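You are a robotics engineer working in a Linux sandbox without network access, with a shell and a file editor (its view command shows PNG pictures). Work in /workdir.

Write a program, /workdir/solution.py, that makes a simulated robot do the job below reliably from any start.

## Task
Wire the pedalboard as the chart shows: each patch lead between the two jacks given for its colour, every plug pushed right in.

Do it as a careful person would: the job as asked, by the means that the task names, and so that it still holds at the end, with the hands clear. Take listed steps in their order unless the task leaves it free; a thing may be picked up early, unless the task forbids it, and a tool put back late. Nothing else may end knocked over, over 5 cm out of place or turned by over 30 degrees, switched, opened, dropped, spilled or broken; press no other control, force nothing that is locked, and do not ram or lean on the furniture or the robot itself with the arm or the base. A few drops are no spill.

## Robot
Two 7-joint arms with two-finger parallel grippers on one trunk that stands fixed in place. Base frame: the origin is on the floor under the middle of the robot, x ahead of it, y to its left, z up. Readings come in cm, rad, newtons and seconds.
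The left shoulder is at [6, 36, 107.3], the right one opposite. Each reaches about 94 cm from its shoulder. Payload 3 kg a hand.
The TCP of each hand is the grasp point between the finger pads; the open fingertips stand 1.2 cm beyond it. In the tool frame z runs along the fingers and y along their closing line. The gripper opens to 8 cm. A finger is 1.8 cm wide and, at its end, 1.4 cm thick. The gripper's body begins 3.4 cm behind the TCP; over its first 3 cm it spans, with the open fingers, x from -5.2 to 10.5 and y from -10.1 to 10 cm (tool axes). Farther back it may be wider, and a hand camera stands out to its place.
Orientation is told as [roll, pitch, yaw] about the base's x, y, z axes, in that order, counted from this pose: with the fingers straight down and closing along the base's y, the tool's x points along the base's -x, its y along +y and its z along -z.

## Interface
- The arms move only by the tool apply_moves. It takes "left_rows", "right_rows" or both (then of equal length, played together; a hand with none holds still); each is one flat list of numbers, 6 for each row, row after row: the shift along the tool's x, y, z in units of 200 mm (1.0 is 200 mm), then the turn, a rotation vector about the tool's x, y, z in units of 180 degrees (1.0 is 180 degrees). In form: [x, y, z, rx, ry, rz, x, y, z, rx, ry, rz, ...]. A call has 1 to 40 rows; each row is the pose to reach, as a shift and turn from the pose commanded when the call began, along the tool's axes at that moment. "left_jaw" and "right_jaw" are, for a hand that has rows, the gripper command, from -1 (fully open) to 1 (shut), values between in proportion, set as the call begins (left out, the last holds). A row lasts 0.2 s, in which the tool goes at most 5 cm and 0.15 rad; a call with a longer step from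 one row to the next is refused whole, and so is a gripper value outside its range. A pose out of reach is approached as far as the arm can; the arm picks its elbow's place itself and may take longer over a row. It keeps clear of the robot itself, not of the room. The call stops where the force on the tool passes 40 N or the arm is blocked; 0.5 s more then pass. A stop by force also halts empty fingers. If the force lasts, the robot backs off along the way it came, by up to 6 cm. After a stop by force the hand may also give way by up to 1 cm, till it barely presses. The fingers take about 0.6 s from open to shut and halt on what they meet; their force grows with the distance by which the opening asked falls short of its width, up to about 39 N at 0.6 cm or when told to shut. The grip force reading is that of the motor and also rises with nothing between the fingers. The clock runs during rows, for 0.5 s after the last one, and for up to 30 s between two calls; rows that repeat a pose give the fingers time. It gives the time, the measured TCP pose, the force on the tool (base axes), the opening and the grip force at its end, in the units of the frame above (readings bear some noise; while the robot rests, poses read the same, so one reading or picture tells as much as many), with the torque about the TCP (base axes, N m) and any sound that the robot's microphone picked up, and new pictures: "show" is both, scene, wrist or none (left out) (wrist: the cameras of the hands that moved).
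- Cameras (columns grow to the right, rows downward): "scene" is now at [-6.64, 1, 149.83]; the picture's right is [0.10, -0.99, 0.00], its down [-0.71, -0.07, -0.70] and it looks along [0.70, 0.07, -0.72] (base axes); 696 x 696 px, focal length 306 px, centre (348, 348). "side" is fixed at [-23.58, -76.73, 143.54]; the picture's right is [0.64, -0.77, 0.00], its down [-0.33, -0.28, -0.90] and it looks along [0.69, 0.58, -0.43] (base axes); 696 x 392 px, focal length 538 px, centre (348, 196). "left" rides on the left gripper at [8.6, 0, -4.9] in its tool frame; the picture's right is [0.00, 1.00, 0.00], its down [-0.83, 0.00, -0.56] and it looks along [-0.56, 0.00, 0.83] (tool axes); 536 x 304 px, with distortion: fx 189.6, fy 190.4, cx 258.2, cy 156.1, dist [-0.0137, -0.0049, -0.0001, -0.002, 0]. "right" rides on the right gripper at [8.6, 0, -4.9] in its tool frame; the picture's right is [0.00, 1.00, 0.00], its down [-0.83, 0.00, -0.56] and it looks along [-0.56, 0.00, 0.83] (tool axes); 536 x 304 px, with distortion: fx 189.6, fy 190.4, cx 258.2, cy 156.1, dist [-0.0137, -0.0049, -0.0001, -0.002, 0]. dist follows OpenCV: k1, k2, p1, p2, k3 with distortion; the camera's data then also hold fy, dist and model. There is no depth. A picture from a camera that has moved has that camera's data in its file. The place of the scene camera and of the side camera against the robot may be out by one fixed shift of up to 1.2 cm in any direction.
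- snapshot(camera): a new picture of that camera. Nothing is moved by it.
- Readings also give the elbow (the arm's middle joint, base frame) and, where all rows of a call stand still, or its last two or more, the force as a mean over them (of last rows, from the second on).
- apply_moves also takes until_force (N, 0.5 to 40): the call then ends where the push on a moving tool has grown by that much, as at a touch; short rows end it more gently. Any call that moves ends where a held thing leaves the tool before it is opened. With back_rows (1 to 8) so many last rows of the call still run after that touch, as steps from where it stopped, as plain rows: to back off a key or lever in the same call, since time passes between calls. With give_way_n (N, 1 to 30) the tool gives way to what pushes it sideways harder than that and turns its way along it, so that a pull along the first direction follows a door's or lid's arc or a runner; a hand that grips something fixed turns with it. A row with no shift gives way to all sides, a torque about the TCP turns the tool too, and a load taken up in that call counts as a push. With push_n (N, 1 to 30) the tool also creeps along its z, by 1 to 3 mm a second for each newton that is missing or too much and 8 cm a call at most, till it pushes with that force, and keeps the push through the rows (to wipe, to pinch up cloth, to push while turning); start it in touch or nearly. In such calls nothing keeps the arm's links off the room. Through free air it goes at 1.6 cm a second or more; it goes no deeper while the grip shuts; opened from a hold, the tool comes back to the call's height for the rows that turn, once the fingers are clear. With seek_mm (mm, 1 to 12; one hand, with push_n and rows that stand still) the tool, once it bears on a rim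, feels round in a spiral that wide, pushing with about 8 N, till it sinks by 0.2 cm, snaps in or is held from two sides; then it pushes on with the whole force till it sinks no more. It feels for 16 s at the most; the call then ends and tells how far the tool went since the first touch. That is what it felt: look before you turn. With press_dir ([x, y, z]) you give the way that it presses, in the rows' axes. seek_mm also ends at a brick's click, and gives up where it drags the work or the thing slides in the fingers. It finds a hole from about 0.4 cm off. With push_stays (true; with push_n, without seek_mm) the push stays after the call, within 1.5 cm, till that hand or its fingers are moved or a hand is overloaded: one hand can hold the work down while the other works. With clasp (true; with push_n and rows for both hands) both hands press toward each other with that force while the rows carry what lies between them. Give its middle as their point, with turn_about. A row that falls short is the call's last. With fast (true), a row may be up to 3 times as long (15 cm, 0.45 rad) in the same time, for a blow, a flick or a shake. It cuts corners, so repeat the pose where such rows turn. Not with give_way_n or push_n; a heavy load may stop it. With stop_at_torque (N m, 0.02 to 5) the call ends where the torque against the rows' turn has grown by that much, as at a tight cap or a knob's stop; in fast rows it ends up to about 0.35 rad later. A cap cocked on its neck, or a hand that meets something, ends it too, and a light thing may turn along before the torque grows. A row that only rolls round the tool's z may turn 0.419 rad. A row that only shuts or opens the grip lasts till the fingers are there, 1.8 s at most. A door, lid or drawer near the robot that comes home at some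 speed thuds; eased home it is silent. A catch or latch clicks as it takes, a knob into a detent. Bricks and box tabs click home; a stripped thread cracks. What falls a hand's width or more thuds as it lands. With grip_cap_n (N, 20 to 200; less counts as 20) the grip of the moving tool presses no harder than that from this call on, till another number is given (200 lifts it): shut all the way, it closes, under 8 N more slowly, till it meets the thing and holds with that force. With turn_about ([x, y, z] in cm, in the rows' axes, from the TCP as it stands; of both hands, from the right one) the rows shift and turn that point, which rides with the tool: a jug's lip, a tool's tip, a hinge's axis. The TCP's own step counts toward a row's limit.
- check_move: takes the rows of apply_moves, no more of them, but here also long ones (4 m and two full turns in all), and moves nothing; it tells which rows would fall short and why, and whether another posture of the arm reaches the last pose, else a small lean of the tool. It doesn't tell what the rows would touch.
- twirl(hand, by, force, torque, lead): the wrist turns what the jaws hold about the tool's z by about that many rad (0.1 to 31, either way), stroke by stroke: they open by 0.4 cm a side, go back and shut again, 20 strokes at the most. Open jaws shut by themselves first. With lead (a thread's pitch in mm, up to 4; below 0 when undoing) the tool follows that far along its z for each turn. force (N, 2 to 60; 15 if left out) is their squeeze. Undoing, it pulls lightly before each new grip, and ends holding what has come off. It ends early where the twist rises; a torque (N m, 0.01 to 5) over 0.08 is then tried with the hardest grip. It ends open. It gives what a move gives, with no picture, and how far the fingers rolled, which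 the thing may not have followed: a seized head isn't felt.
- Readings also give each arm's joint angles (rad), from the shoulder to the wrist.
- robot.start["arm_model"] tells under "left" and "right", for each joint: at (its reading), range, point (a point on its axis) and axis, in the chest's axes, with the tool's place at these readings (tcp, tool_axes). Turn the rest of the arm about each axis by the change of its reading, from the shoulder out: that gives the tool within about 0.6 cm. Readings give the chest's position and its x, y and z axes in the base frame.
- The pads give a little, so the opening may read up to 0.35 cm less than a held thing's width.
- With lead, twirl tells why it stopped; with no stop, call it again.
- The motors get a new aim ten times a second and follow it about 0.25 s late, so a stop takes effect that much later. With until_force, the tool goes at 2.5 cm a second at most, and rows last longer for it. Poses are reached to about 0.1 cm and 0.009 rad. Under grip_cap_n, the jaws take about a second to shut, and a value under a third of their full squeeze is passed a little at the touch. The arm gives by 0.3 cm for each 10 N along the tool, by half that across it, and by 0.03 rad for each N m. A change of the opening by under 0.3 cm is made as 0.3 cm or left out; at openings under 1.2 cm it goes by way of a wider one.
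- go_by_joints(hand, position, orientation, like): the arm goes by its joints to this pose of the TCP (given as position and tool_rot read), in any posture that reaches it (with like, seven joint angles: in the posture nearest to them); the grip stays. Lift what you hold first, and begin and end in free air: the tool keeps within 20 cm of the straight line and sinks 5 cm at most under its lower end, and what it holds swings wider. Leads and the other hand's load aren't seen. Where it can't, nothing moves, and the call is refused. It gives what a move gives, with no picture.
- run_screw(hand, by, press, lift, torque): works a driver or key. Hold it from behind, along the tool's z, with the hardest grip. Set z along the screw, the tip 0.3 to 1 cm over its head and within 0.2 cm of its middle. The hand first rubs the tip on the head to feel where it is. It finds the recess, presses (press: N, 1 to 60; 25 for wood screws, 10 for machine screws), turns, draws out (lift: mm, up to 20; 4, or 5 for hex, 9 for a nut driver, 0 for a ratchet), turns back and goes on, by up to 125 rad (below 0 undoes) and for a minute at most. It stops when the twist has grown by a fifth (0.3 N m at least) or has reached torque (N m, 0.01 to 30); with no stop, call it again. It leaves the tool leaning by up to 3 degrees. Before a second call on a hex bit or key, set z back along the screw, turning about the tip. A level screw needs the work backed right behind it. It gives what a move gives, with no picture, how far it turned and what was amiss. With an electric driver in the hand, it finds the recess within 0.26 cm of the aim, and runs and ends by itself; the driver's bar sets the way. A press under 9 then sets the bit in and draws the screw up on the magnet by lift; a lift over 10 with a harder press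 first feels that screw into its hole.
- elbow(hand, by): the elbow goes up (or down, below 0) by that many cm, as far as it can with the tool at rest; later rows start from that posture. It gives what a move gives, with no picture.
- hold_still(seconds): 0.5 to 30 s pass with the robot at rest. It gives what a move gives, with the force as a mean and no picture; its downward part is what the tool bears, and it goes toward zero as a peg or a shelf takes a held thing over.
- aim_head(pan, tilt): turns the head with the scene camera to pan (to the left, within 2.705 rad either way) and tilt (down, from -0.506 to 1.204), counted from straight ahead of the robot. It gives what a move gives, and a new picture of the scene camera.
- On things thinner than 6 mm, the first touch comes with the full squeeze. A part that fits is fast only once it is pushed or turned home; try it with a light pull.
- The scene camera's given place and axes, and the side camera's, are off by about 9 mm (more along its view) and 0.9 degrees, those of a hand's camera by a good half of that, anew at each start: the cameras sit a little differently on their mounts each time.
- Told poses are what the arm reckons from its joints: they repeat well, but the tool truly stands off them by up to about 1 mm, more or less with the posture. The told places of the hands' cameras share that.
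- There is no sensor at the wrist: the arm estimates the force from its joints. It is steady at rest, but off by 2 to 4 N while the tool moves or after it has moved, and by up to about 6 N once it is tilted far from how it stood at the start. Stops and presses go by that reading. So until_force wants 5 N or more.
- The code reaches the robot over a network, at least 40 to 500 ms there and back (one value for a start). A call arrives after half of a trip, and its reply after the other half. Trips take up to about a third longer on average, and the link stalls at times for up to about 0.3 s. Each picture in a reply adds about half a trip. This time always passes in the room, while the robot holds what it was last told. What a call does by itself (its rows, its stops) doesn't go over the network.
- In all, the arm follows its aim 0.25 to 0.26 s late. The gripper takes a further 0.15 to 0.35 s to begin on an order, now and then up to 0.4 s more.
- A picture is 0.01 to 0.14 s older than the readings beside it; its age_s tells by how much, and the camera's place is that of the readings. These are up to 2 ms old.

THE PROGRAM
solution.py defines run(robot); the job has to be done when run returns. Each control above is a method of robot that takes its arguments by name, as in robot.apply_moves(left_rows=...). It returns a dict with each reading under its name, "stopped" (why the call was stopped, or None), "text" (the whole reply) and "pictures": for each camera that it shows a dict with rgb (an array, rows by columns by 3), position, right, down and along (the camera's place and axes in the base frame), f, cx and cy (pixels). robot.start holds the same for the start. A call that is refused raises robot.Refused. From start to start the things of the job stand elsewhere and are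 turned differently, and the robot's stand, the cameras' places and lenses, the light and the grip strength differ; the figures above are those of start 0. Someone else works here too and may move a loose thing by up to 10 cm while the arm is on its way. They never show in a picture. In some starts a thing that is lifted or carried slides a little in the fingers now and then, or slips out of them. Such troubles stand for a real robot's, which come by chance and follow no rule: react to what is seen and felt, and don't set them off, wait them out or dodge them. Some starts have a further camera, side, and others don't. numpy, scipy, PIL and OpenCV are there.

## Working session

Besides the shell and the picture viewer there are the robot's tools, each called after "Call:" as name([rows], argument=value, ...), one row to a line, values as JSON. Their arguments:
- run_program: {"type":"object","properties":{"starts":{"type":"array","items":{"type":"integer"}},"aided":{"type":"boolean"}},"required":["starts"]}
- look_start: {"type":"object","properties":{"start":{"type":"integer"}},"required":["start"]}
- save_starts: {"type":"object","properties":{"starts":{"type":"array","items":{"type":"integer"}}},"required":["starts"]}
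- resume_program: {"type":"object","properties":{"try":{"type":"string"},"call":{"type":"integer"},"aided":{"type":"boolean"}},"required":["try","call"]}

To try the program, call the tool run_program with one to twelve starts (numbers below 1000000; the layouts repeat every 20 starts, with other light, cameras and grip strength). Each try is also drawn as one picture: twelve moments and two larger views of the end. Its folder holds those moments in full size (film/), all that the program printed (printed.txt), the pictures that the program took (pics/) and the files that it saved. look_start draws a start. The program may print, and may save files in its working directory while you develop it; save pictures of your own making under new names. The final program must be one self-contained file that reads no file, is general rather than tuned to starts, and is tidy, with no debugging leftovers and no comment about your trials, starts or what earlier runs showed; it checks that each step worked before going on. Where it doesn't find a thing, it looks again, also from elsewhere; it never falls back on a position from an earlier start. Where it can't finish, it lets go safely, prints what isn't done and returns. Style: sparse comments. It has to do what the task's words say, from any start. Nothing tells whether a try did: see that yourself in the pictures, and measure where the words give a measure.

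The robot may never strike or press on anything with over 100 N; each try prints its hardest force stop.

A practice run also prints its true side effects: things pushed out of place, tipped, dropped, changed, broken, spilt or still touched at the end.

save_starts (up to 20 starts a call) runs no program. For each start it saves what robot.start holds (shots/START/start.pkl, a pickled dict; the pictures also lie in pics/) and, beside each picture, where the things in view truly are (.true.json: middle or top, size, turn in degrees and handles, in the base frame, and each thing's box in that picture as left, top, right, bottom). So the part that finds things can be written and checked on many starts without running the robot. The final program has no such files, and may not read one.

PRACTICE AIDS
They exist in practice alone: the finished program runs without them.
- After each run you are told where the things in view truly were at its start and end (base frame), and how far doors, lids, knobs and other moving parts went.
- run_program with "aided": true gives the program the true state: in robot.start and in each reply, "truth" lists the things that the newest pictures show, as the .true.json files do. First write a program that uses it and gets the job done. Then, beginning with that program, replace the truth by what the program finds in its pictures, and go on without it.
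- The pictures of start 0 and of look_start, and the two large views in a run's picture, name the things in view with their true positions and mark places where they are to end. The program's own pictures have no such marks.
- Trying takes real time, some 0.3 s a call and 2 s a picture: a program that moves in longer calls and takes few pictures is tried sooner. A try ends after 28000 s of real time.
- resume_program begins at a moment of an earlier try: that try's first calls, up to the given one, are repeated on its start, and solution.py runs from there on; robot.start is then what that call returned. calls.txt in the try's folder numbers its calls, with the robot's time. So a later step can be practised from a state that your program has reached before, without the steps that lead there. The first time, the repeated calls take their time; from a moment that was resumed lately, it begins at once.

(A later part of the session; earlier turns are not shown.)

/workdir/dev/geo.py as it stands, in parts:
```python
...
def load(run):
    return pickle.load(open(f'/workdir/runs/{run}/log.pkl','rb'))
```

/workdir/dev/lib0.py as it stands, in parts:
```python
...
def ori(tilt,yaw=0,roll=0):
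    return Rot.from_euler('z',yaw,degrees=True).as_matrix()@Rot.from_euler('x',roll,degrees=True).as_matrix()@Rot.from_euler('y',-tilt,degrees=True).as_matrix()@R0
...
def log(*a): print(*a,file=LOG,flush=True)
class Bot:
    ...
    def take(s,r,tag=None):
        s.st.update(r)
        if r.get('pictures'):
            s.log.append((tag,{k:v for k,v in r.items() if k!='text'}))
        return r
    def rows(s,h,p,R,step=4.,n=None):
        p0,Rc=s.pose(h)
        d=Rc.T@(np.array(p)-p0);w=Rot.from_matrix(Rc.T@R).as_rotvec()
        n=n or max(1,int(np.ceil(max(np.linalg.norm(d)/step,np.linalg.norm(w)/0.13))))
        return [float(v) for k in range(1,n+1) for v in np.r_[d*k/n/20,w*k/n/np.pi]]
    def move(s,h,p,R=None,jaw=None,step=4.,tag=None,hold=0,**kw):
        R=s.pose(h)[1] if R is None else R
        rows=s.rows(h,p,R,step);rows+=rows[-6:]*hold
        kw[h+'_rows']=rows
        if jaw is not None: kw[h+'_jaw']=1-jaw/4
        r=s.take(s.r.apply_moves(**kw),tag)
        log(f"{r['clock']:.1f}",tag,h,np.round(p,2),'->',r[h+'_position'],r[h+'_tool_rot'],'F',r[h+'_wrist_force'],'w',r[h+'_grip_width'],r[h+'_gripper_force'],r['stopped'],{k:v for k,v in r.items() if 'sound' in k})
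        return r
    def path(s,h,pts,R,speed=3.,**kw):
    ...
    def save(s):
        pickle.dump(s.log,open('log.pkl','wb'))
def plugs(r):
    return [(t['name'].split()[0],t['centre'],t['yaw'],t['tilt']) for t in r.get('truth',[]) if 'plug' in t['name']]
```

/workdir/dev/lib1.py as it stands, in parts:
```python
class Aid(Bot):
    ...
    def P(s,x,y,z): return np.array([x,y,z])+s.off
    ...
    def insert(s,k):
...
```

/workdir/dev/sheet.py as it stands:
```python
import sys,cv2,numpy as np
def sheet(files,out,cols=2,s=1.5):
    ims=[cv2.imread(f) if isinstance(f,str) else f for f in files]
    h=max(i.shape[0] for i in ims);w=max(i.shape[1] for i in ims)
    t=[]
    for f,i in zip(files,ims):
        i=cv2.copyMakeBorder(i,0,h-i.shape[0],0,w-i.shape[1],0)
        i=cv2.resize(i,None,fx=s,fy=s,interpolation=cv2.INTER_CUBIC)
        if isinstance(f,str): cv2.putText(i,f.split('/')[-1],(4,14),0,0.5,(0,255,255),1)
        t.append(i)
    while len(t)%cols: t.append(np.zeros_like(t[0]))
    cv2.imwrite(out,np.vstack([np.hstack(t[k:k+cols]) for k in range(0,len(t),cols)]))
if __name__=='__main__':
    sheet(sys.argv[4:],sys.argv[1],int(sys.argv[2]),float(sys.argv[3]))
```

View /workdir/start0/pics/000_scene.png

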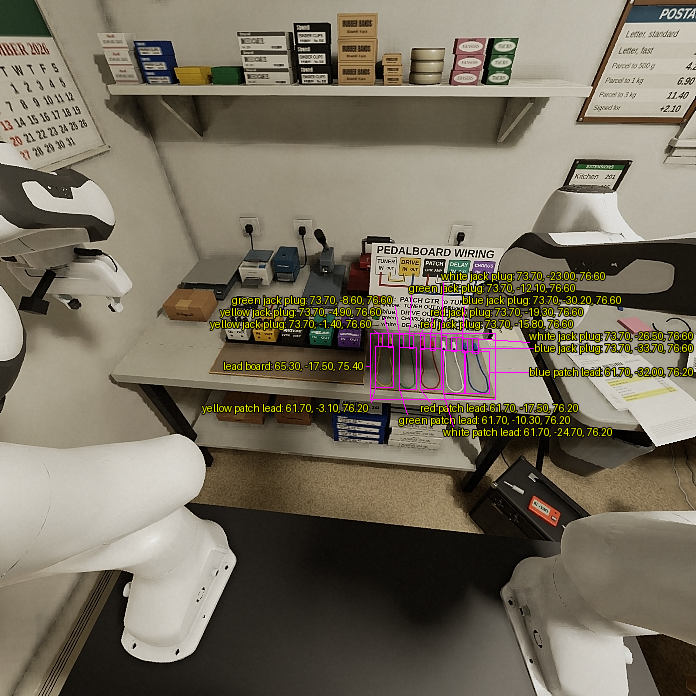

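```bash
cd /workdir; ls shots/3 shots/3/pics; cat shots/3/pics/000_scene.json; echo; cat shots/3/pics/000_left.json; echo; python3 -c "
import json
for t in json.load(open('shots/3/pics/000_scene.true.json')) if isinstance(json.load(open('shots/3/pics/000_scene.true.json')),list) else json.load(open('shots/3/pics/000_scene.true.json')).values(): print(t)
" | cut -c1-330; for r in runs/*; do echo $r $(ls $r/pics 2>/dev/null | wc -l); done | tr '\n' ';'
```

```text
shots/3:
pics
start.pkl

shots/3/pics:
000_left.json
000_left.png
000_left.true.json
000_right.json
000_right.png
000_right.true.json
000_scene.json
000_scene.png
000_scene.true.json
000_side.json
000_side.png
000_side.true.json
{"position": [-6.87, 0.27, 149.42], "right": [0.0281, -0.9996, 0.0], "down": [-0.7442, -0.0209, -0.6676], "along": [0.6674, 0.0188, -0.7445], "f": 306.7, "cx": 348.0, "cy": 348.0, "age_s": 0.107}
{"position": [50.88, 23.83, 117.75], "right": [-0.0007, 1.0, -0.0011], "down": [0.8277, 0.0013, 0.5611], "along": [0.5611, -0.0006, -0.8277], "f": 189.6, "cx": 258.2, "cy": 156.1, "fy": 190.4, "dist": [-0.0137, -0.0049, -0.0001, -0.002, 0], "model": "radial", "age_s": 0.1}
0.0
[{'name': 'red patch lead', 'centre': [61.7, -12.5, 76.2], 'corners': [[70.6, -14.2, 76.6], [70.6, -10.8, 76.6], [54.7, -10.3, 76.1], [54.7, -13.9, 76.1]], 'top_z': 76.6, 'box': [381, 326, 400, 364]}, {'name': 'red jack plug', 'centre': [73.7, -10.8, 76.6], 'size': [1.4, 1.4, 6.7], 'yaw': -90.0, 'tilt': 90, 'foot_top_z': [75.9, 
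runs/002_start1 8;runs/003_start3 50;runs/004_start3 44;runs/005_start3 26;runs/006_start3 22;runs/007_start1 32;runs/007_start13 36;runs/007_start3 30;runs/008_start3 52;runs/009_start3 2;runs/010_start13 26;runs/010_start14 26;runs/010_start3 26;runs/010_start7 26;runs/011_start13 42;runs/011_start14 26;runs/011_start3 42;runs/011_start7 26;runs/012_start0 12;runs/012_start1 12;runs/012_start12 12;runs/012_start13 12;runs/012_start15 12;runs/012_start18 12;runs/012_start3 12;runs/012_start6 12;runs/013_start0 14;runs/013_start1 14;runs/013_start13 14;runs/013_start15 14;runs/013_start18 14;runs/013_start3 14;runs/014_start0 24;runs/014_start1 12;runs/014_start13 12;runs/014_start3 12;runs/015_start3 16;runs/016_start3 6;runs/017_start3 10;runs/018_start3 6;runs/019_start3 6;
```

```bash
cd /workdir; ls runs/004_start3/pics/*.png runs/003_start3/pics/*.png | xargs -n1 basename | tr '\n' ' '; python3 dev/sheet.py v/a.png 3 1 $(ls runs/003_start3/pics/*left.png | head -15)
```

```text
000_left.png 000_right.png 000_scene.png 000_side.png 002_left.png 003_left.png 005_left.png 006_left.png 007_left.png 008_left.png 010_left.png 011_side.png 013_left.png 015_left.png 016_left.png 017_side.png 018_left.png 020_left.png 020_scene.png 021_left.png 021_scene.png 022_side.png 023_left.png 023_scene.png 024_side.png 000_left.png 000_right.png 000_scene.png 000_side.png 002_left.png 003_left.png 005_left.png 006_left.png 007_left.png 009_left.png 010_left.png 011_left.png 013_left.png 014_left.png 015_side.png 016_left.png 018_left.png 018_scene.png 020_left.png 020_scene.png 021_side.png 022_left.png 
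```

View /workdir/v/a.png

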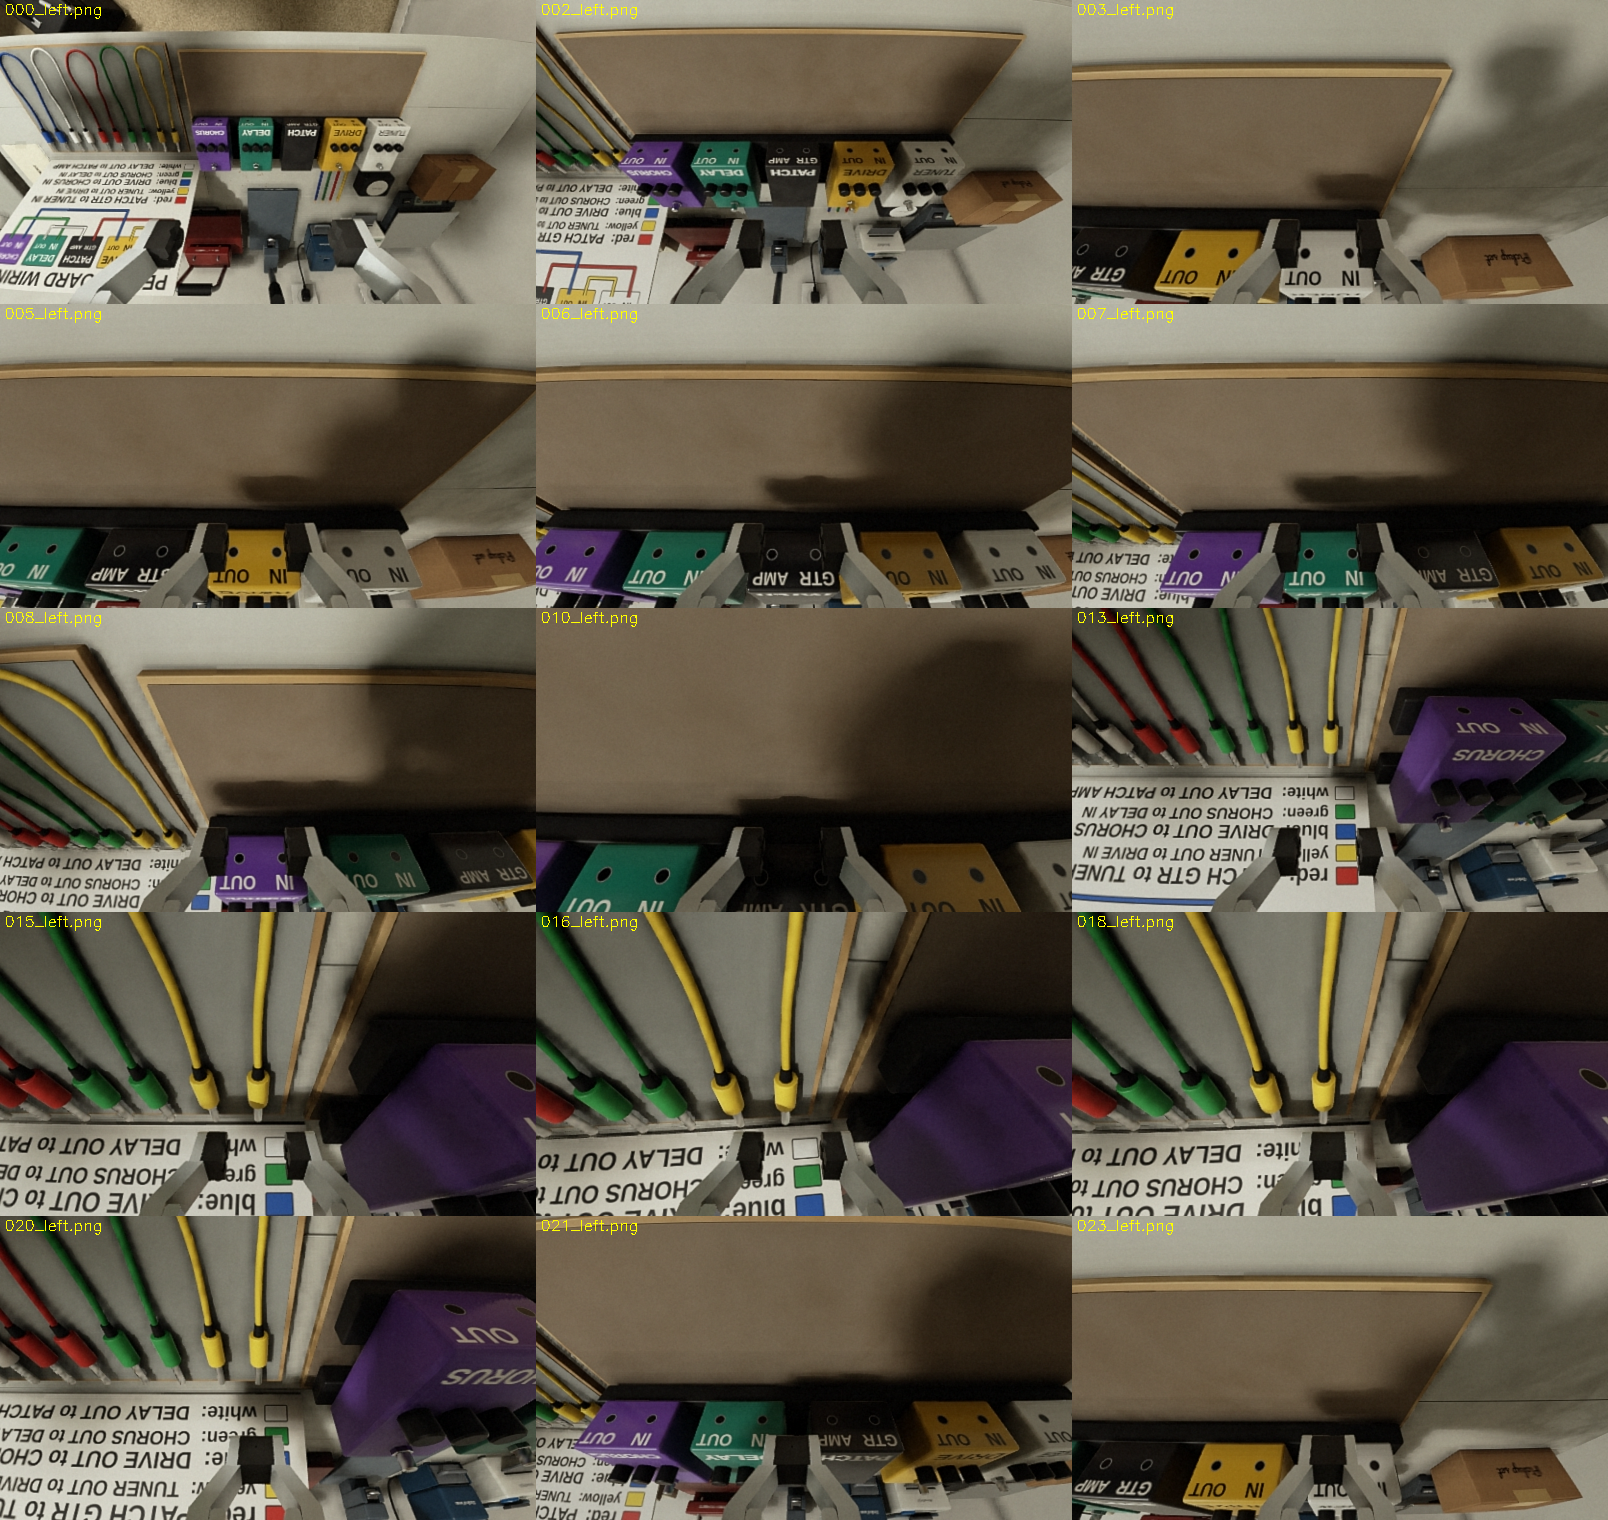

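```bash
cd /workdir; python3 - <<'E'
import sys,pickle,cv2,numpy as np
sys.path.insert(0,'dev')
from sheet import sheet
ims=[]
for n in range(20):
    s=pickle.load(open(f'shots/{n}/start.pkl','rb'))
    print(n,s['left_position'],np.round(s['left_tool_rot'],2),s['right_position'],np.round(s['right_tool_rot'],2),s['head pan, tilt'],list(s['pictures']), s['pictures']['scene']['f'], s['pictures']['left']['f'])
    im=s['pictures']['scene']['rgb'][150:450,148:548,::-1].copy();cv2.putText(im,str(n),(5,20),0,0.7,(0,255,255),2);ims.append(im)
sheet(ims,'v/a.png',4,1)
print(s.keys()); print(s['arm_model']['left'])
E
```

```text
0 [40.75, 59.5, 112.08] [ 0.  0. -0.] [44.8, -27.2, 107.26] [0. 0. 0.] [0.103, 0.798] ['scene', 'right', 'left', 'side'] 306.2 189.6
1 [62.64, 12.69, 109.91] [ 0.  0. -0.] [42.18, -36.32, 105.18] [0. 0. 0.] [-0.086, 0.714] ['scene', 'right', 'left', 'side'] 317.3 189.6
2 [51.47, 17.01, 108.76] [0. 0. 0.] [45.79, -26.73, 109.3] [0. 0. 0.] [-0.12, 0.581] ['scene', 'right', 'left', 'side'] 349.3 189.6
3 [59.48, 23.77, 112.79] [0. 0. 0.] [45.51, -25.65, 105.4] [0. 0. 0.] [0.028, 0.84] ['scene', 'right', 'left', 'side'] 306.7 189.6
4 [55.09, 2.3, 109.99] [0. 0. 0.] [50.13, -41.56, 110.46] [0. 0. 0.] [-0.23, 0.604] ['scene', 'right', 'left', 'side'] 293.2 189.6
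5 [48.51, -0.07, 110.93] [0. 0. 0.] [50.51, -37.97, 106.03] [0. 0. 0.] [-0.14, 0.773] ['scene', 'right', 'left', 'side'] 350.1 189.6
6 [40.69, 5.53, 107.73] [0. 0. 0.] [41.58, -30.41, 110.13] [0. 0. 0.] [-0.145, 0.653] ['scene', 'right', 'left', 'side'] 277.9 189.6
7 [52.15, 12.49, 105.41] [ 0.  0. -0.] [42.39, -32.71, 107.67] [ 0.  0. -0.] [0.002, 0.908] ['scene', 'right', 'left', 'side'] 285.4 189.6
8 [40.49, 6.83, 112.08] [0. 0. 0.] [52.8, -45.02, 112.68] [0. 0. 0.] [-0.11, 0.693] ['scene', 'right', 'left', 'side'] 326.9 189.6
9 [58.83, 23.36, 103.32] [0. 0. 0.] [66.39, -21.38, 105.01] [0. 0. 0.] [0.019, 0.737] ['scene', 'right', 'left', 'side'] 314.6 189.6
10 [66.83, 10.09, 113.1] [0. 0. 0.] [45.93, -37.97, 105.64] [0. 0. 0.] [-0.244, 0.805] ['scene', 'right', 'left', 'side'] 315.7 189.6
11 [48.5, 20.35, 105.92] [ 0.  0. -0.] [54.49, -29.63, 113.46] [0. 0. 0.] [0.059, 0.855] ['scene', 'right', 'left', 'side'] 322.4 189.6
12 [40.53, 6.51, 111.19] [0. 0. 0.] [57.48, -39.84, 104.68] [ 0.  0. -0.] [-0.12, 0.674] ['scene', 'right', 'left', 'side'] 334.8 189.6
13 [59.54, 17.21, 113.79] [0. 0. 0.] [54.13, -34.19, 109.41] [ 0. -0.  0.] [0.044, 0.977] ['scene', 'right', 'left', 'side'] 278.9 189.6
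14 [61.66, 13.92, 111.04] [0. 0. 0.] [49.48, -31.16, 106.86] [0. 0. 0.] [-0.072, 0.693] ['scene', 'right', 'left', 'side'] 280.2 189.6
15 [49.75, 13.13, 105.54] [0. 0. 0.] [45.2, -25.01, 108.24] [0. 0. 0.] [0.068, 0.969] ['scene', 'right', 'left', 'side'] 288.6 189.6
16 [41.83, 57.91, 112.34] [0. 0. 0.] [51.15, -34.39, 104.62] [ 0. -0.  0.] [-0.106, 0.679] ['scene', 'right', 'left', 'side'] 360.4 189.6
17 [33.27, 4.63, 111.85] [0. 0. 0.] [38.76, -36.09, 104.99] [0. 0. 0.] [-0.15, 0.796] ['scene', 'right', 'left', 'side'] 277.5 189.6
18 [50.92, 16.78, 112.95] [0. 0. 0.] [56.64, -36.31, 109.07] [0. 0. 0.] [0.005, 0.885] ['scene', 'right', 'left', 'side'] 274.4 189.6
19 [58.2, 2.31, 108.57] [0. 0. 0.] [46.41, -39.32, 107.46] [0. 0. 0.] [-0.218, 0.686] ['scene', 'right', 'left', 'side'] 274.9 189.6
dict_keys(['stopped', 'text', 'clock', 'left_position', 'left_tool_rot', 'left_wrist_force', 'left_moment', 'left_grip_width', 'left_gripper_force', 'left_joint angles', 'left_elbow', 'right_position', 'right_tool_rot', 'right_wrist_force', 'right_moment', 'right_grip_width', 'right_gripper_force', 'right_joint angles', 'right_elbow', 'chest position', 'chest axes', 'head pan, tilt', 'pictures', 'arm_model'])
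{'at': [0.4859, 0.2138, 0.09547, 1.75249, -0.02234, 1.17792, 0.5873], 'range': [[-2.86234, 2.86234], [-1.72788, 1.72788], [-2.86234, 2.86234], [0.10472, 3.03687], [-2.86234, 2.86234], [-0.57596, 3.12414], [-3.64774, 2.07694]], 'point': [[6.0, 36.0, 0.0], [6.0, 36.0, 0.0], [11.93, 32.87, 30.88], [18.66, 28.43, 29.14], [50.9, 7.17, 21.99], [50.9, 7.17, 21.99], [58.21, 2.3, 11.28]], 'axis': [[0.0, 0.0, -1.0], [0.467, 0.8843, 0.0], [-0.1876, 0.0991, -0.9772], [0.5472, 0.8368, -0.0202], [-0.7684, 0.5118, 0.3843], [0.5545, 0.8322, 0.0004], [0.0011, -0.0013, 1.0]], 'slides': [False, False, False, False, False, False, False], 'tcp': [58.2, 2.31, 1.28], 'tool_axes': [[-1.0, 0.0005, 0.0011], [0.0005, 1.0, 0.0013], [-0.0011, 0.0013, -1.0]]}
```

View /workdir/v/a.png

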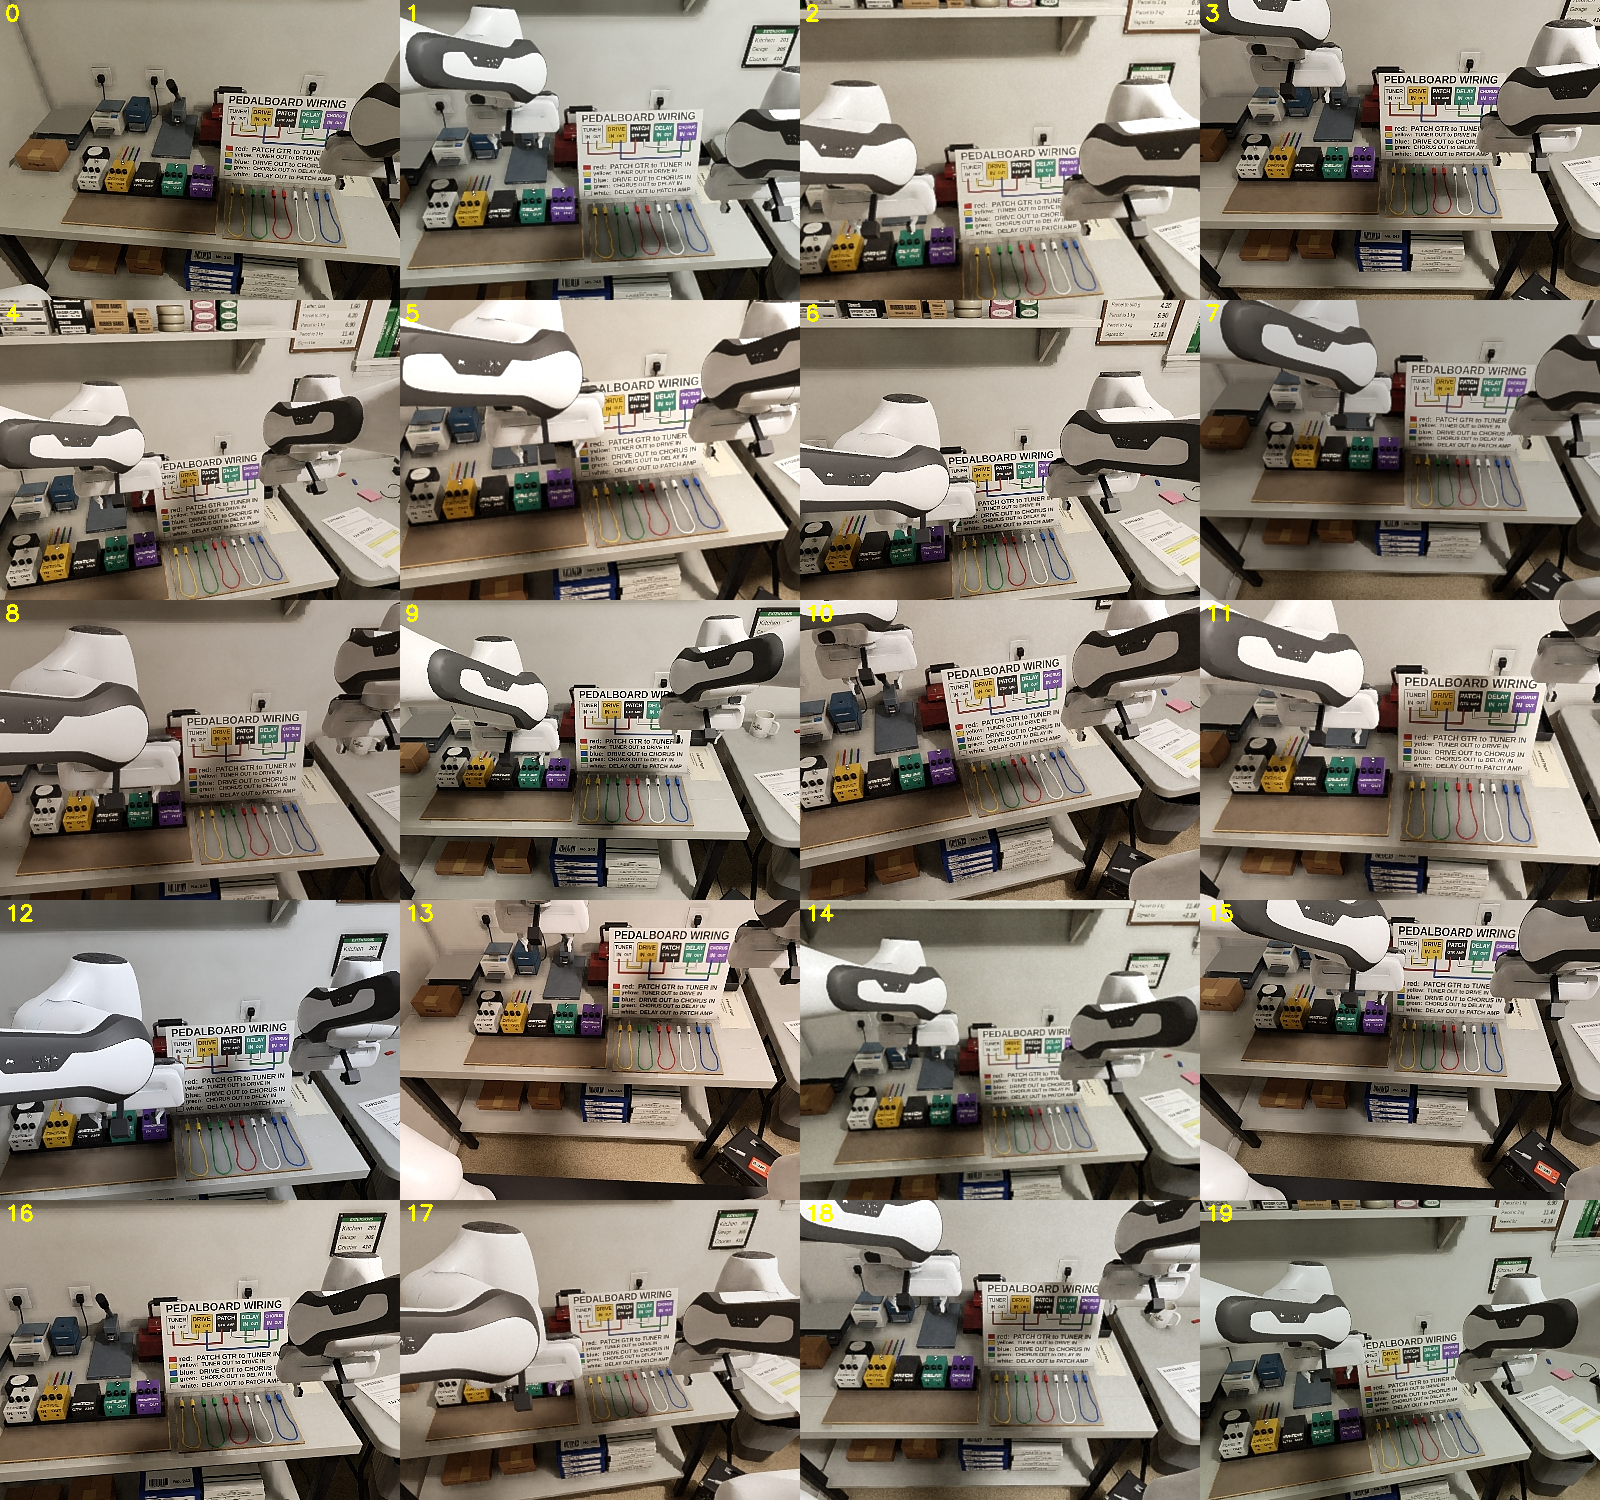

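```bash
cd /workdir; cat > dev/e15.py <<'E'
def both(b,L,R,jl=None,jr=None,tag=None,show='wrist'):
    n=max(len(b.rows('left',*L,step=4.5)),len(b.rows('right',*R,step=4.5)))//6
    rl=b.rows('left',*L,n=n);rr=b.rows('right',*R,n=n)
    kw={}
    if jl is not None: kw['left_jaw']=1-jl/4
    if jr is not None: kw['right_jaw']=1-jr/4
    r=b.take(b.r.apply_moves(left_rows=rl+rl[-6:],right_rows=rr+rr[-6:],show=show,**kw),tag)
    log(r['clock'],tag,L[0],r['left_position'],R[0],r['right_position'],r['stopped'])
def run(robot):
    b=Aid(robot);P=b.P
    b.log.append(('start',{k:v for k,v in robot.start.items() if k!='text'}))
    pl=[p for c,p,y,t in plugs(robot.start)]
    PL=(np.array([42,52,108.]),ori(0));PR=(np.array([42,-52,108.]),ori(0))
    both(b,PL,PR,tag='park')
    b.take(robot.aim_head(pan=0,tilt=0.72),'head')
    r=robot.check_move(left_rows=[0,-5,0,0,0,0]);log(r)
    both(b,(P(50,33,100),ori(0)),(P(60,-22,100),ori(20)),tag='v1')
    both(b,(P(58,45,88),ori(15)),(P(66,-20,90),ori(0)),tag='v2')
    both(b,(P(58,33,88),ori(15)),(P(72.3,-21.4,81),ori(15)),jr=2.1,tag='v3')
    both(b,(P(58,21,88),ori(15)),(P(72.3,-28.6,81),ori(15)),tag='v4')
    both(b,(P(50,26,83),ori(15)),(P(66,-28,90),ori(0)),jr=8,tag='v5')
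    b.move('left',P(66,33,97),ori(-5),show='wrist',tag='v6',hold=1)
    b.move('left',P(60,50,100),ori(0),show='wrist',tag='v7',hold=1)
    b.move('right',P(50,14,97),ori(0),show='wrist',tag='r1',hold=1)
    b.move('right',P(56,13,88),ori(15),show='wrist',tag='r2',hold=1)
    b.move('right',P(50,0,84),ori(15,20),show='wrist',tag='r3',hold=1)
    b.move('right',P(66,-5,92),ori(0),show='wrist',tag='r4',hold=1,jaw=2.1)
    b.move('right',P(72.3,-10.8,81),ori(15),show='wrist',tag='r5',hold=1)
    b.move('right',P(72.3,-3.6,81.5),ori(15),show='wrist',tag='r6',hold=1)
    b.move('right',P(68,-6,90),ori(15))
    b.save()
E
cat dev/lib0.py dev/lib1.py dev/e15.py > solution.py
```

```text
(no output)
```

Call:
run_program(starts=[2,5,7,9,12,14,16,18], aided=true)

```text
start 2: the program crashed; ended at 0 s after 0 calls; force stops 0; side effects: none; picture: runs/020_start2/film.png
truly, at the start (base frame, cm): red patch lead middle [66.7, -17.5, 76.2]; red jack plug middle [78.7, -15.8, 76.6], turned -90.0 degrees; red jack plug middle [78.7, -19.2, 76.6], turned -90.0 degrees; yellow patch lead middle [66.7, -3.1, 76.2]; yellow jack plug middle [78.7, -1.4, 76.6], turned -90.0 degrees; yellow jack plug middle [78.7, -4.8, 76.6], turned -90.0 degrees; blue patch lead middle [66.7, -31.9, 76.2]; blue jack plug middle [78.7, -30.2, 76.6], turned -90.0 degrees; blue jack plug middle [78.7, -33.6, 76.6], turned -90.0 degrees; green patch lead middle [66.7, -10.3, 76.2]; green jack plug middle [78.7, -8.6, 76.6], turned -90.0 degrees; green jack plug middle [78.7, -12.0, 76.6], turned -90.0 degrees; white patch lead middle [66.7, -24.7, 76.2]; white jack plug middle [78.7, -23.0, 76.6], turned -90.0 degrees; white jack plug middle [78.7, -26.4, 76.6], turned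 -90.0 degrees; wiring board middle [71.5, 28.0, 75.4], turned -90.0 degrees
truly, at the end (base frame, cm): red patch lead middle [66.7, -17.5, 76.2]; red jack plug middle [78.7, -15.8, 76.6], turned -90.0 degrees; red jack plug middle [78.7, -19.2, 76.6], turned -90.0 degrees; yellow patch lead middle [66.7, -3.1, 76.2]; yellow jack plug middle [78.7, -1.4, 76.6], turned -90.0 degrees; yellow jack plug middle [78.7, -4.8, 76.6], turned -90.0 degrees; blue patch lead middle [66.7, -31.9, 76.2]; blue jack plug middle [78.7, -30.2, 76.6], turned -90.0 degrees; blue jack plug middle [78.7, -33.6, 76.6], turned -90.0 degrees; green patch lead middle [66.7, -10.3, 76.2]; green jack plug middle [78.7, -8.6, 76.6], turned -90.0 degrees; green jack plug middle [78.7, -12.0, 76.6], turned -90.0 degrees; white patch lead middle [66.7, -24.7, 76.2]; white jack plug middle [78.7, -23.0, 76.6], turned -90.0 degrees; white jack plug middle [78.7, -26.4, 76.6], turned -90.0 degrees; wiring board middle [71.5, 28.0, 75.4], turned -90.0 degrees
Traceback (most recent call last):
  File "solution.py", line 109, in run
    b=Aid(robot);P=b.P
  File "solution.py", line 58, in __init__
    t=[x for x in robot.start['truth'] if x['name']=='pedalboard'][0]
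      ~~~~~~~~~~~~~~~~~~~~~~~~~~~~~~~~~~~~~~~~~~~~~~~~~~~~~~~~~~~~^^^
IndexError: list index out of range

start 5: the program crashed; ended at 0 s after 0 calls; force stops 0; side effects: none; picture: runs/020_start5/film.png
truly, at the start (base frame, cm): red patch lead middle [61.7, -27.5, 76.2]; red jack plug middle [73.7, -25.8, 76.6], turned -90.0 degrees; red jack plug middle [73.7, -29.2, 76.6], turned -90.0 degrees; yellow patch lead middle [61.7, -13.1, 76.2]; yellow jack plug middle [73.7, -11.4, 76.6], turned -90.0 degrees; yellow jack plug middle [73.7, -14.8, 76.6], turned -90.0 degrees; blue patch lead middle [61.7, -41.9, 76.2]; blue jack plug middle [73.7, -40.2, 76.6], turned -90.0 degrees; blue jack plug middle [73.7, -43.6, 76.6], turned -90.0 degrees; green patch lead middle [61.7, -20.3, 76.2]; green jack plug middle [73.7, -18.6, 76.6], turned -90.0 degrees; green jack plug middle [73.7, -22.0, 76.6], turned -90.0 degrees; white patch lead middle [61.7, -34.7, 76.2]; white jack plug middle [73.7, -33.0, 76.6], turned -90.0 degrees; white jack plug middle [73.7, -36.4, 76.6], turned -90.0 degrees; lead board middle [65.3, -27.5, 75.4], turned -90.0 degrees
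truly, at the end (base frame, cm): red patch lead middle [61.7, -27.5, 76.2]; red jack plug middle [73.7, -25.8, 76.6], turned -90.0 degrees; red jack plug middle [73.7, -29.2, 76.6], turned -90.0 degrees; yellow patch lead middle [61.7, -13.1, 76.2]; yellow jack plug middle [73.7, -11.4, 76.6], turned -90.0 degrees; yellow jack plug middle [73.7, -14.8, 76.6], turned -90.0 degrees; blue patch lead middle [61.7, -41.9, 76.2]; blue jack plug middle [73.7, -40.2, 76.6], turned -90.0 degrees; blue jack plug middle [73.7, -43.6, 76.6], turned -90.0 degrees; green patch lead middle [61.7, -20.3, 76.2]; green jack plug middle [73.7, -18.6, 76.6], turned -90.0 degrees; green jack plug middle [73.7, -22.0, 76.6], turned -90.0 degrees; white patch lead middle [61.7, -34.7, 76.2]; white jack plug middle [73.7, -33.0, 76.6], turned -90.0 degrees; white jack plug middle [73.7, -36.4, 76.6], turned -90.0 degrees; lead board middle [65.3, -27.5, 75.4], turned -90.0 degrees
Traceback (most recent call last):
  File "solution.py", line 109, in run
    b=Aid(robot);P=b.P
  File "solution.py", line 58, in __init__
    t=[x for x in robot.start['truth'] if x['name']=='pedalboard'][0]
      ~~~~~~~~~~~~~~~~~~~~~~~~~~~~~~~~~~~~~~~~~~~~~~~~~~~~~~~~~~~~^^^
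IndexError: list index out of range

start 7: the program ran to its end; ended at 31 s after 17 calls; force stops 0; side effects: none; picture: runs/020_start7/film.png
truly, at the start (base frame, cm): red patch lead middle [56.7, -22.5, 76.2]; red jack plug middle [68.7, -20.8, 76.6], turned -90.0 degrees; red jack plug middle [68.7, -24.3, 76.6], turned -90.0 degrees; yellow patch lead middle [56.7, -8.1, 76.2]; yellow jack plug middle [68.7, -6.4, 76.6], turned -90.0 degrees; yellow jack plug middle [68.7, -9.9, 76.6], turned -90.0 degrees; blue patch lead middle [56.7, -37.0, 76.2]; blue jack plug middle [68.7, -35.2, 76.6], turned -90.0 degrees; blue jack plug middle [68.7, -38.7, 76.6], turned -90.0 degrees; green patch lead middle [56.7, -15.3, 76.2]; green jack plug middle [68.7, -13.6, 76.6], turned -90.0 degrees; green jack plug middle [68.7, -17.1, 76.6], turned -90.0 degrees; white patch lead middle [56.7, -29.7, 76.2]; white jack plug middle [68.7, -28.0, 76.6], turned -90.0 degrees; white jack plug middle [68.7, -31.5, 76.6], turned -90.0 degrees; pedalboard middle [67.8, 23.0, 80.1], turned -90.0 degrees
truly, at the end (base frame, cm): red patch lead middle [56.7, -22.5, 76.2]; red jack plug middle [68.7, -20.8, 76.6], turned -90.0 degrees; red jack plug middle [68.7, -24.3, 76.6], turned -90.0 degrees; yellow patch lead middle [56.7, -8.1, 76.2]; yellow jack plug middle [68.7, -6.4, 76.6], turned -90.0 degrees; yellow jack plug middle [68.7, -9.9, 76.6], turned -90.0 degrees; blue patch lead middle [56.7, -37.0, 76.2]; blue jack plug middle [68.7, -35.2, 76.6], turned -90.0 degrees; blue jack plug middle [68.7, -38.7, 76.6], turned -90.0 degrees; green patch lead middle [56.7, -15.3, 76.2]; green jack plug middle [68.7, -13.6, 76.6], turned -90.0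 degrees; green jack plug middle [68.7, -17.1, 76.6], turned -90.0 degrees; white patch lead middle [56.7, -29.7, 76.2]; white jack plug middle [68.7, -28.0, 76.6], turned -90.0 degrees; white jack plug middle [68.7, -31.5, 76.6], turned -90.0 degrees; lead board middle [60.3, -22.5, 75.4], turned -90.0 degrees

start 9: the program crashed; ended at 0 s after 0 calls; force stops 0; side effects: none; picture: runs/020_start9/film.png
truly, at the start (base frame, cm): red patch lead middle [71.7, -7.5, 76.2]; red jack plug middle [83.7, -5.8, 76.6], turned -90.0 degrees; red jack plug middle [83.7, -9.3, 76.6], turned -90.0 degrees; yellow patch lead middle [71.7, 6.8, 76.2]; yellow jack plug middle [83.8, 8.6, 76.6], turned -90.0 degrees; yellow jack plug middle [83.8, 5.1, 76.6], turned -90.0 degrees; blue patch lead middle [71.7, -22.0, 76.2]; blue jack plug middle [83.7, -20.2, 76.6], turned -90.0 degrees; blue jack plug middle [83.7, -23.7, 76.6], turned -90.0 degrees; green patch lead middle [71.7, -0.3, 76.2]; green jack plug middle [83.7, 1.4, 76.6], turned -90.0 degrees; green jack plug middle [83.7, -2.1, 76.6], turned -90.0 degrees; white patch lead middle [71.7, -14.7, 76.2]; white jack plug middle [83.7, -13.0, 76.6], turned -90.0 degrees; white jack plug middle [83.7, -16.5, 76.6], turned -90.0 degrees; lead board middle [75.3, -7.5, 75.4], turned -90.0 degrees
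truly, at the end (base frame, cm): red patch lead middle [71.7, -7.5, 76.2]; red jack plug middle [83.7, -5.8, 76.6], turned -90.0 degrees; red jack plug middle [83.7, -9.3, 76.6], turned -90.0 degrees; yellow patch lead middle [71.7, 6.8, 76.2]; yellow jack plug middle [83.8, 8.6, 76.6], turned -90.0 degrees; yellow jack plug middle [83.8, 5.1, 76.6], turned -90.0 degrees; blue patch lead middle [71.7, -22.0, 76.2]; blue jack plug middle [83.7, -20.2, 76.6], turned -90.0 degrees; blue jack plug middle [83.7, -23.7, 76.6], turned -90.0 degrees; green patch lead middle [71.7, -0.3, 76.2]; green jack plug middle [83.7, 1.4, 76.6], turned -90.0 degrees; green jack plug middle [83.7, -2.1, 76.6], turned -90.0 degrees; white patch lead middle [71.7, -14.7, 76.2]; white jack plug middle [83.7, -13.0, 76.6], turned -90.0 degrees; white jack plug middle [83.7, -16.5, 76.6], turned -90.0 degrees; lead board middle [75.3, -7.5, 75.4], turned -90.0 degrees
Traceback (most recent call last):
  File "solution.py", line 109, in run
    b=Aid(robot);P=b.P
  File "solution.py", line 58, in __init__
    t=[x for x in robot.start['truth'] if x['name']=='pedalboard'][0]
      ~~~~~~~~~~~~~~~~~~~~~~~~~~~~~~~~~~~~~~~~~~~~~~~~~~~~~~~~~~~~^^^
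IndexError: list index out of range

start 12: the program crashed; ended at 0 s after 0 calls; force stops 0; side effects: none; picture: runs/020_start12/film.png
truly, at the start (base frame, cm): red patch lead middle [61.7, -22.5, 76.2]; red jack plug middle [73.7, -20.8, 76.6], turned -90.0 degrees; red jack plug middle [73.7, -24.3, 76.6], turned -90.0 degrees; yellow patch lead middle [61.7, -8.1, 76.2]; yellow jack plug middle [73.7, -6.4, 76.6], turned -90.0 degrees; yellow jack plug middle [73.7, -9.9, 76.6], turned -90.0 degrees; blue patch lead middle [61.7, -37.0, 76.2]; blue jack plug middle [73.7, -35.2, 76.6], turned -90.0 degrees; blue jack plug middle [73.7, -38.7, 76.6], turned -90.0 degrees; green patch lead middle [61.7, -15.3, 76.2]; green jack plug middle [73.7, -13.6, 76.6], turned -90.0 degrees; green jack plug middle [73.7, -17.1, 76.6], turned -90.0 degrees; white patch lead middle [61.7, -29.7, 76.2]; white jack plug middle [73.7, -28.0, 76.6], turned -90.0 degrees; white jack plug middle [73.7, -31.5, 76.6], turned -90.0 degrees; lead board middle [65.3, -22.5, 75.4], turned -90.0 degrees
truly, at the end (base frame, cm): red patch lead middle [61.7, -22.5, 76.2]; red jack plug middle [73.7, -20.8, 76.6], turned -90.0 degrees; red jack plug middle [73.7, -24.3, 76.6], turned -90.0 degrees; yellow patch lead middle [61.7, -8.1, 76.2]; yellow jack plug middle [73.7, -6.4, 76.6], turned -90.0 degrees; yellow jack plug middle [73.7, -9.9, 76.6], turned -90.0 degrees; blue patch lead middle [61.7, -37.0, 76.2]; blue jack plug middle [73.7, -35.2, 76.6], turned -90.0 degrees; blue jack plug middle [73.7, -38.7, 76.6], turned -90.0 degrees; green patch lead middle [61.7, -15.3, 76.2]; green jack plug middle [73.7, -13.6, 76.6], turned -90.0 degrees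; green jack plug middle [73.7, -17.1, 76.6], turned -90.0 degrees; white patch lead middle [61.7, -29.7, 76.2]; white jack plug middle [73.7, -28.0, 76.6], turned -90.0 degrees; white jack plug middle [73.7, -31.5, 76.6], turned -90.0 degrees; lead board middle [65.3, -22.5, 75.4], turned -90.0 degrees
Traceback (most recent call last):
  File "solution.py", line 109, in run
    b=Aid(robot);P=b.P
  File "solution.py", line 58, in __init__
    t=[x for x in robot.start['truth'] if x['name']=='pedalboard'][0]
      ~~~~~~~~~~~~~~~~~~~~~~~~~~~~~~~~~~~~~~~~~~~~~~~~~~~~~~~~~~~~^^^
IndexError: list index out of range

start 14: the program ran to its end; ended at 34 s after 17 calls; force stops 0; side effects: none; picture: runs/020_start14/film.png
truly, at the start (base frame, cm): red patch lead middle [61.7, -22.5, 76.2]; red jack plug middle [73.7, -20.8, 76.6], turned -90.0 degrees; red jack plug middle [73.7, -24.3, 76.6], turned -90.0 degrees; yellow patch lead middle [61.7, -8.1, 76.2]; yellow jack plug middle [73.7, -6.4, 76.6], turned -90.0 degrees; yellow jack plug middle [73.7, -9.9, 76.6], turned -90.0 degrees; blue patch lead middle [61.7, -37.0, 76.2]; blue jack plug middle [73.7, -35.2, 76.6], turned -90.0 degrees; blue jack plug middle [73.7, -38.7, 76.6], turned -90.0 degrees; green patch lead middle [61.7, -15.3, 76.2]; green jack plug middle [73.7, -13.6, 76.6], turned -90.0 degrees; green jack plug middle [73.7, -17.1, 76.6], turned -90.0 degrees; white patch lead middle [61.7, -29.7, 76.2]; white jack plug middle [73.7, -28.0, 76.6], turned -90.0 degrees; white jack plug middle [73.7, -31.5, 76.6], turned -90.0 degrees; pedalboard middle [72.8, 23.0, 80.1], turned -90.0 degrees
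truly, at the end (base frame, cm): red patch lead middle [61.7, -22.5, 76.2]; red jack plug middle [73.7, -20.8, 76.6], turned -90.0 degrees; red jack plug middle [73.7, -24.3, 76.6], turned -90.0 degrees; yellow patch lead middle [61.7, -8.1, 76.2]; yellow jack plug middle [73.7, -6.4, 76.6], turned -90.0 degrees; yellow jack plug middle [73.7, -9.9, 76.6], turned -90.0 degrees; blue patch lead middle [61.7, -37.0, 76.2]; blue jack plug middle [73.7, -35.2, 76.6], turned -90.0 degrees; blue jack plug middle [73.7, -38.7, 76.6], turned -90.0 degrees; green patch lead middle [61.7, -15.3, 76.2]; green jack plug middle [73.7, -13.6, 76.6], turned -90.0 degrees; green jack plug middle [73.7, -17.1, 76.6], turned -90.0 degrees; white patch lead middle [61.7, -29.7, 76.2]; white jack plug middle [73.7, -28.0, 76.6], turned -90.0 degrees; white jack plug middle [73.7, -31.5, 76.6], turned -90.0 degrees; lead board middle [65.3, -22.5, 75.4], turned -90.0 degrees

start 16: the program crashed; ended at 0 s after 0 calls; force stops 0; side effects: none; picture: runs/020_start16/film.png
truly, at the start (base frame, cm): red patch lead middle [71.7, -22.5, 76.2]; red jack plug middle [83.7, -20.8, 76.6], turned -90.0 degrees; red jack plug middle [83.7, -24.2, 76.6], turned -90.0 degrees; yellow patch lead middle [71.7, -8.1, 76.2]; yellow jack plug middle [83.7, -6.4, 76.6], turned -90.0 degrees; yellow jack plug middle [83.7, -9.8, 76.6], turned -90.0 degrees; blue patch lead middle [71.7, -36.9, 76.2]; blue jack plug middle [83.7, -35.2, 76.6], turned -90.0 degrees; blue jack plug middle [83.7, -38.6, 76.6], turned -90.0 degrees; green patch lead middle [71.7, -15.3, 76.2]; green jack plug middle [83.7, -13.6, 76.6], turned -90.0 degrees; green jack plug middle [83.7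, -17.0, 76.6], turned -90.0 degrees; white patch lead middle [71.7, -29.7, 76.2]; white jack plug middle [83.7, -28.0, 76.6], turned -90.0 degrees; white jack plug middle [83.7, -31.4, 76.6], turned -90.0 degrees; red electric guitar middle [31.0, 77.1, 164.1], turned 0.0 degrees
truly, at the end (base frame, cm): red patch lead middle [71.7, -22.5, 76.2]; red jack plug middle [83.7, -20.8, 76.6], turned -90.0 degrees; red jack plug middle [83.7, -24.2, 76.6], turned -90.0 degrees; yellow patch lead middle [71.7, -8.1, 76.2]; yellow jack plug middle [83.7, -6.4, 76.6], turned -90.0 degrees; yellow jack plug middle [83.7, -9.8, 76.6], turned -90.0 degrees; blue patch lead middle [71.7, -36.9, 76.2]; blue jack plug middle [83.7, -35.2, 76.6], turned -90.0 degrees; blue jack plug middle [83.7, -38.6, 76.6], turned -90.0 degrees; green patch lead middle [71.7, -15.3, 76.2]; green jack plug middle [83.7, -13.6, 76.6], turned -90.0 degrees; green jack plug middle [83.7, -17.0, 76.6], turned -90.0 degrees; white patch lead middle [71.7, -29.7, 76.2]; white jack plug middle [83.7, -28.0, 76.6], turned -90.0 degrees; white jack plug middle [83.7, -31.4, 76.6], turned -90.0 degrees; red electric guitar middle [31.0, 77.1, 164.1], turned 0.0 degrees
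Traceback (most recent call last):
  File "solution.py", line 109, in run
    b=Aid(robot);P=b.P
  File "solution.py", line 58, in __init__
    t=[x for x in robot.start['truth'] if x['name']=='pedalboard'][0]
      ~~~~~~~~~~~~~~~~~~~~~~~~~~~~~~~~~~~~~~~~~~~~~~~~~~~~~~~~~~~~^^^
IndexError: list index out of range

start 18: the program crashed; ended at 0 s after 0 calls; force stops 0; side effects: none; picture: runs/020_start18/film.png
truly, at the start (base frame, cm): red patch lead middle [51.7, -17.5, 76.2]; red jack plug middle [63.7, -15.8, 76.6], turned -90.0 degrees; red jack plug middle [63.7, -19.2, 76.6], turned -90.0 degrees; yellow patch lead middle [51.7, -3.1, 76.2]; yellow jack plug middle [63.7, -1.4, 76.6], turned -90.0 degrees; yellow jack plug middle [63.7, -4.8, 76.6], turned -90.0 degrees; blue patch lead middle [51.7, -31.9, 76.2]; blue jack plug middle [63.7, -30.2, 76.6], turned -90.0 degrees; blue jack plug middle [63.7, -33.6, 76.6], turned -90.0 degrees; green patch lead middle [51.7, -10.3, 76.2]; green jack plug middle [63.7, -8.6, 76.6], turned -90.0 degrees; green jack plug middle [63.7, -12.0, 76.6], turned -90.0 degrees; white patch lead middle [51.7, -24.7, 76.2]; white jack plug middle [63.7, -23.0, 76.6], turned -90.0 degrees; white jack plug middle [63.7, -26.4, 76.6], turned -90.0 degrees; wiring chart middle [77.9, -17.5, 89.3], turned -90.0 degrees
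truly, at the end (base frame, cm): red patch lead middle [51.7, -17.5, 76.2]; red jack plug middle [63.7, -15.8, 76.6], turned -90.0 degrees; red jack plug middle [63.7, -19.2, 76.6], turned -90.0 degrees; yellow patch lead middle [51.7, -3.1, 76.2]; yellow jack plug middle [63.7, -1.4, 76.6], turned -90.0 degrees; yellow jack plug middle [63.7, -4.8, 76.6], turned -90.0 degrees; blue patch lead middle [51.7, -31.9, 76.2]; blue jack plug middle [63.7, -30.2, 76.6], turned -90.0 degrees; blue jack plug middle [63.7, -33.6, 76.6], turned -90.0 degrees; green patch lead middle [51.7, -10.3, 76.2]; green jack plug middle [63.7, -8.6, 76.6], turned -90.0 degrees; green jack plug middle [63.7, -12.0, 76.6], turned -90.0 degrees; white patch lead middle [51.7, -24.7, 76.2]; white jack plug middle [63.7, -23.0, 76.6], turned -90.0 degrees; white jack plug middle [63.7, -26.4, 76.6], turned -90.0 degrees; wiring chart middle [77.9, -17.5, 89.3], turned -90.0 degrees
Traceback (most recent call last):
  File "solution.py", line 109, in run
    b=Aid(robot);P=b.P
  File "solution.py", line 58, in __init__
    t=[x for x in robot.start['truth'] if x['name']=='pedalboard'][0]
      ~~~~~~~~~~~~~~~~~~~~~~~~~~~~~~~~~~~~~~~~~~~~~~~~~~~~~~~~~~~~^^^
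IndexError: list index out of range
```

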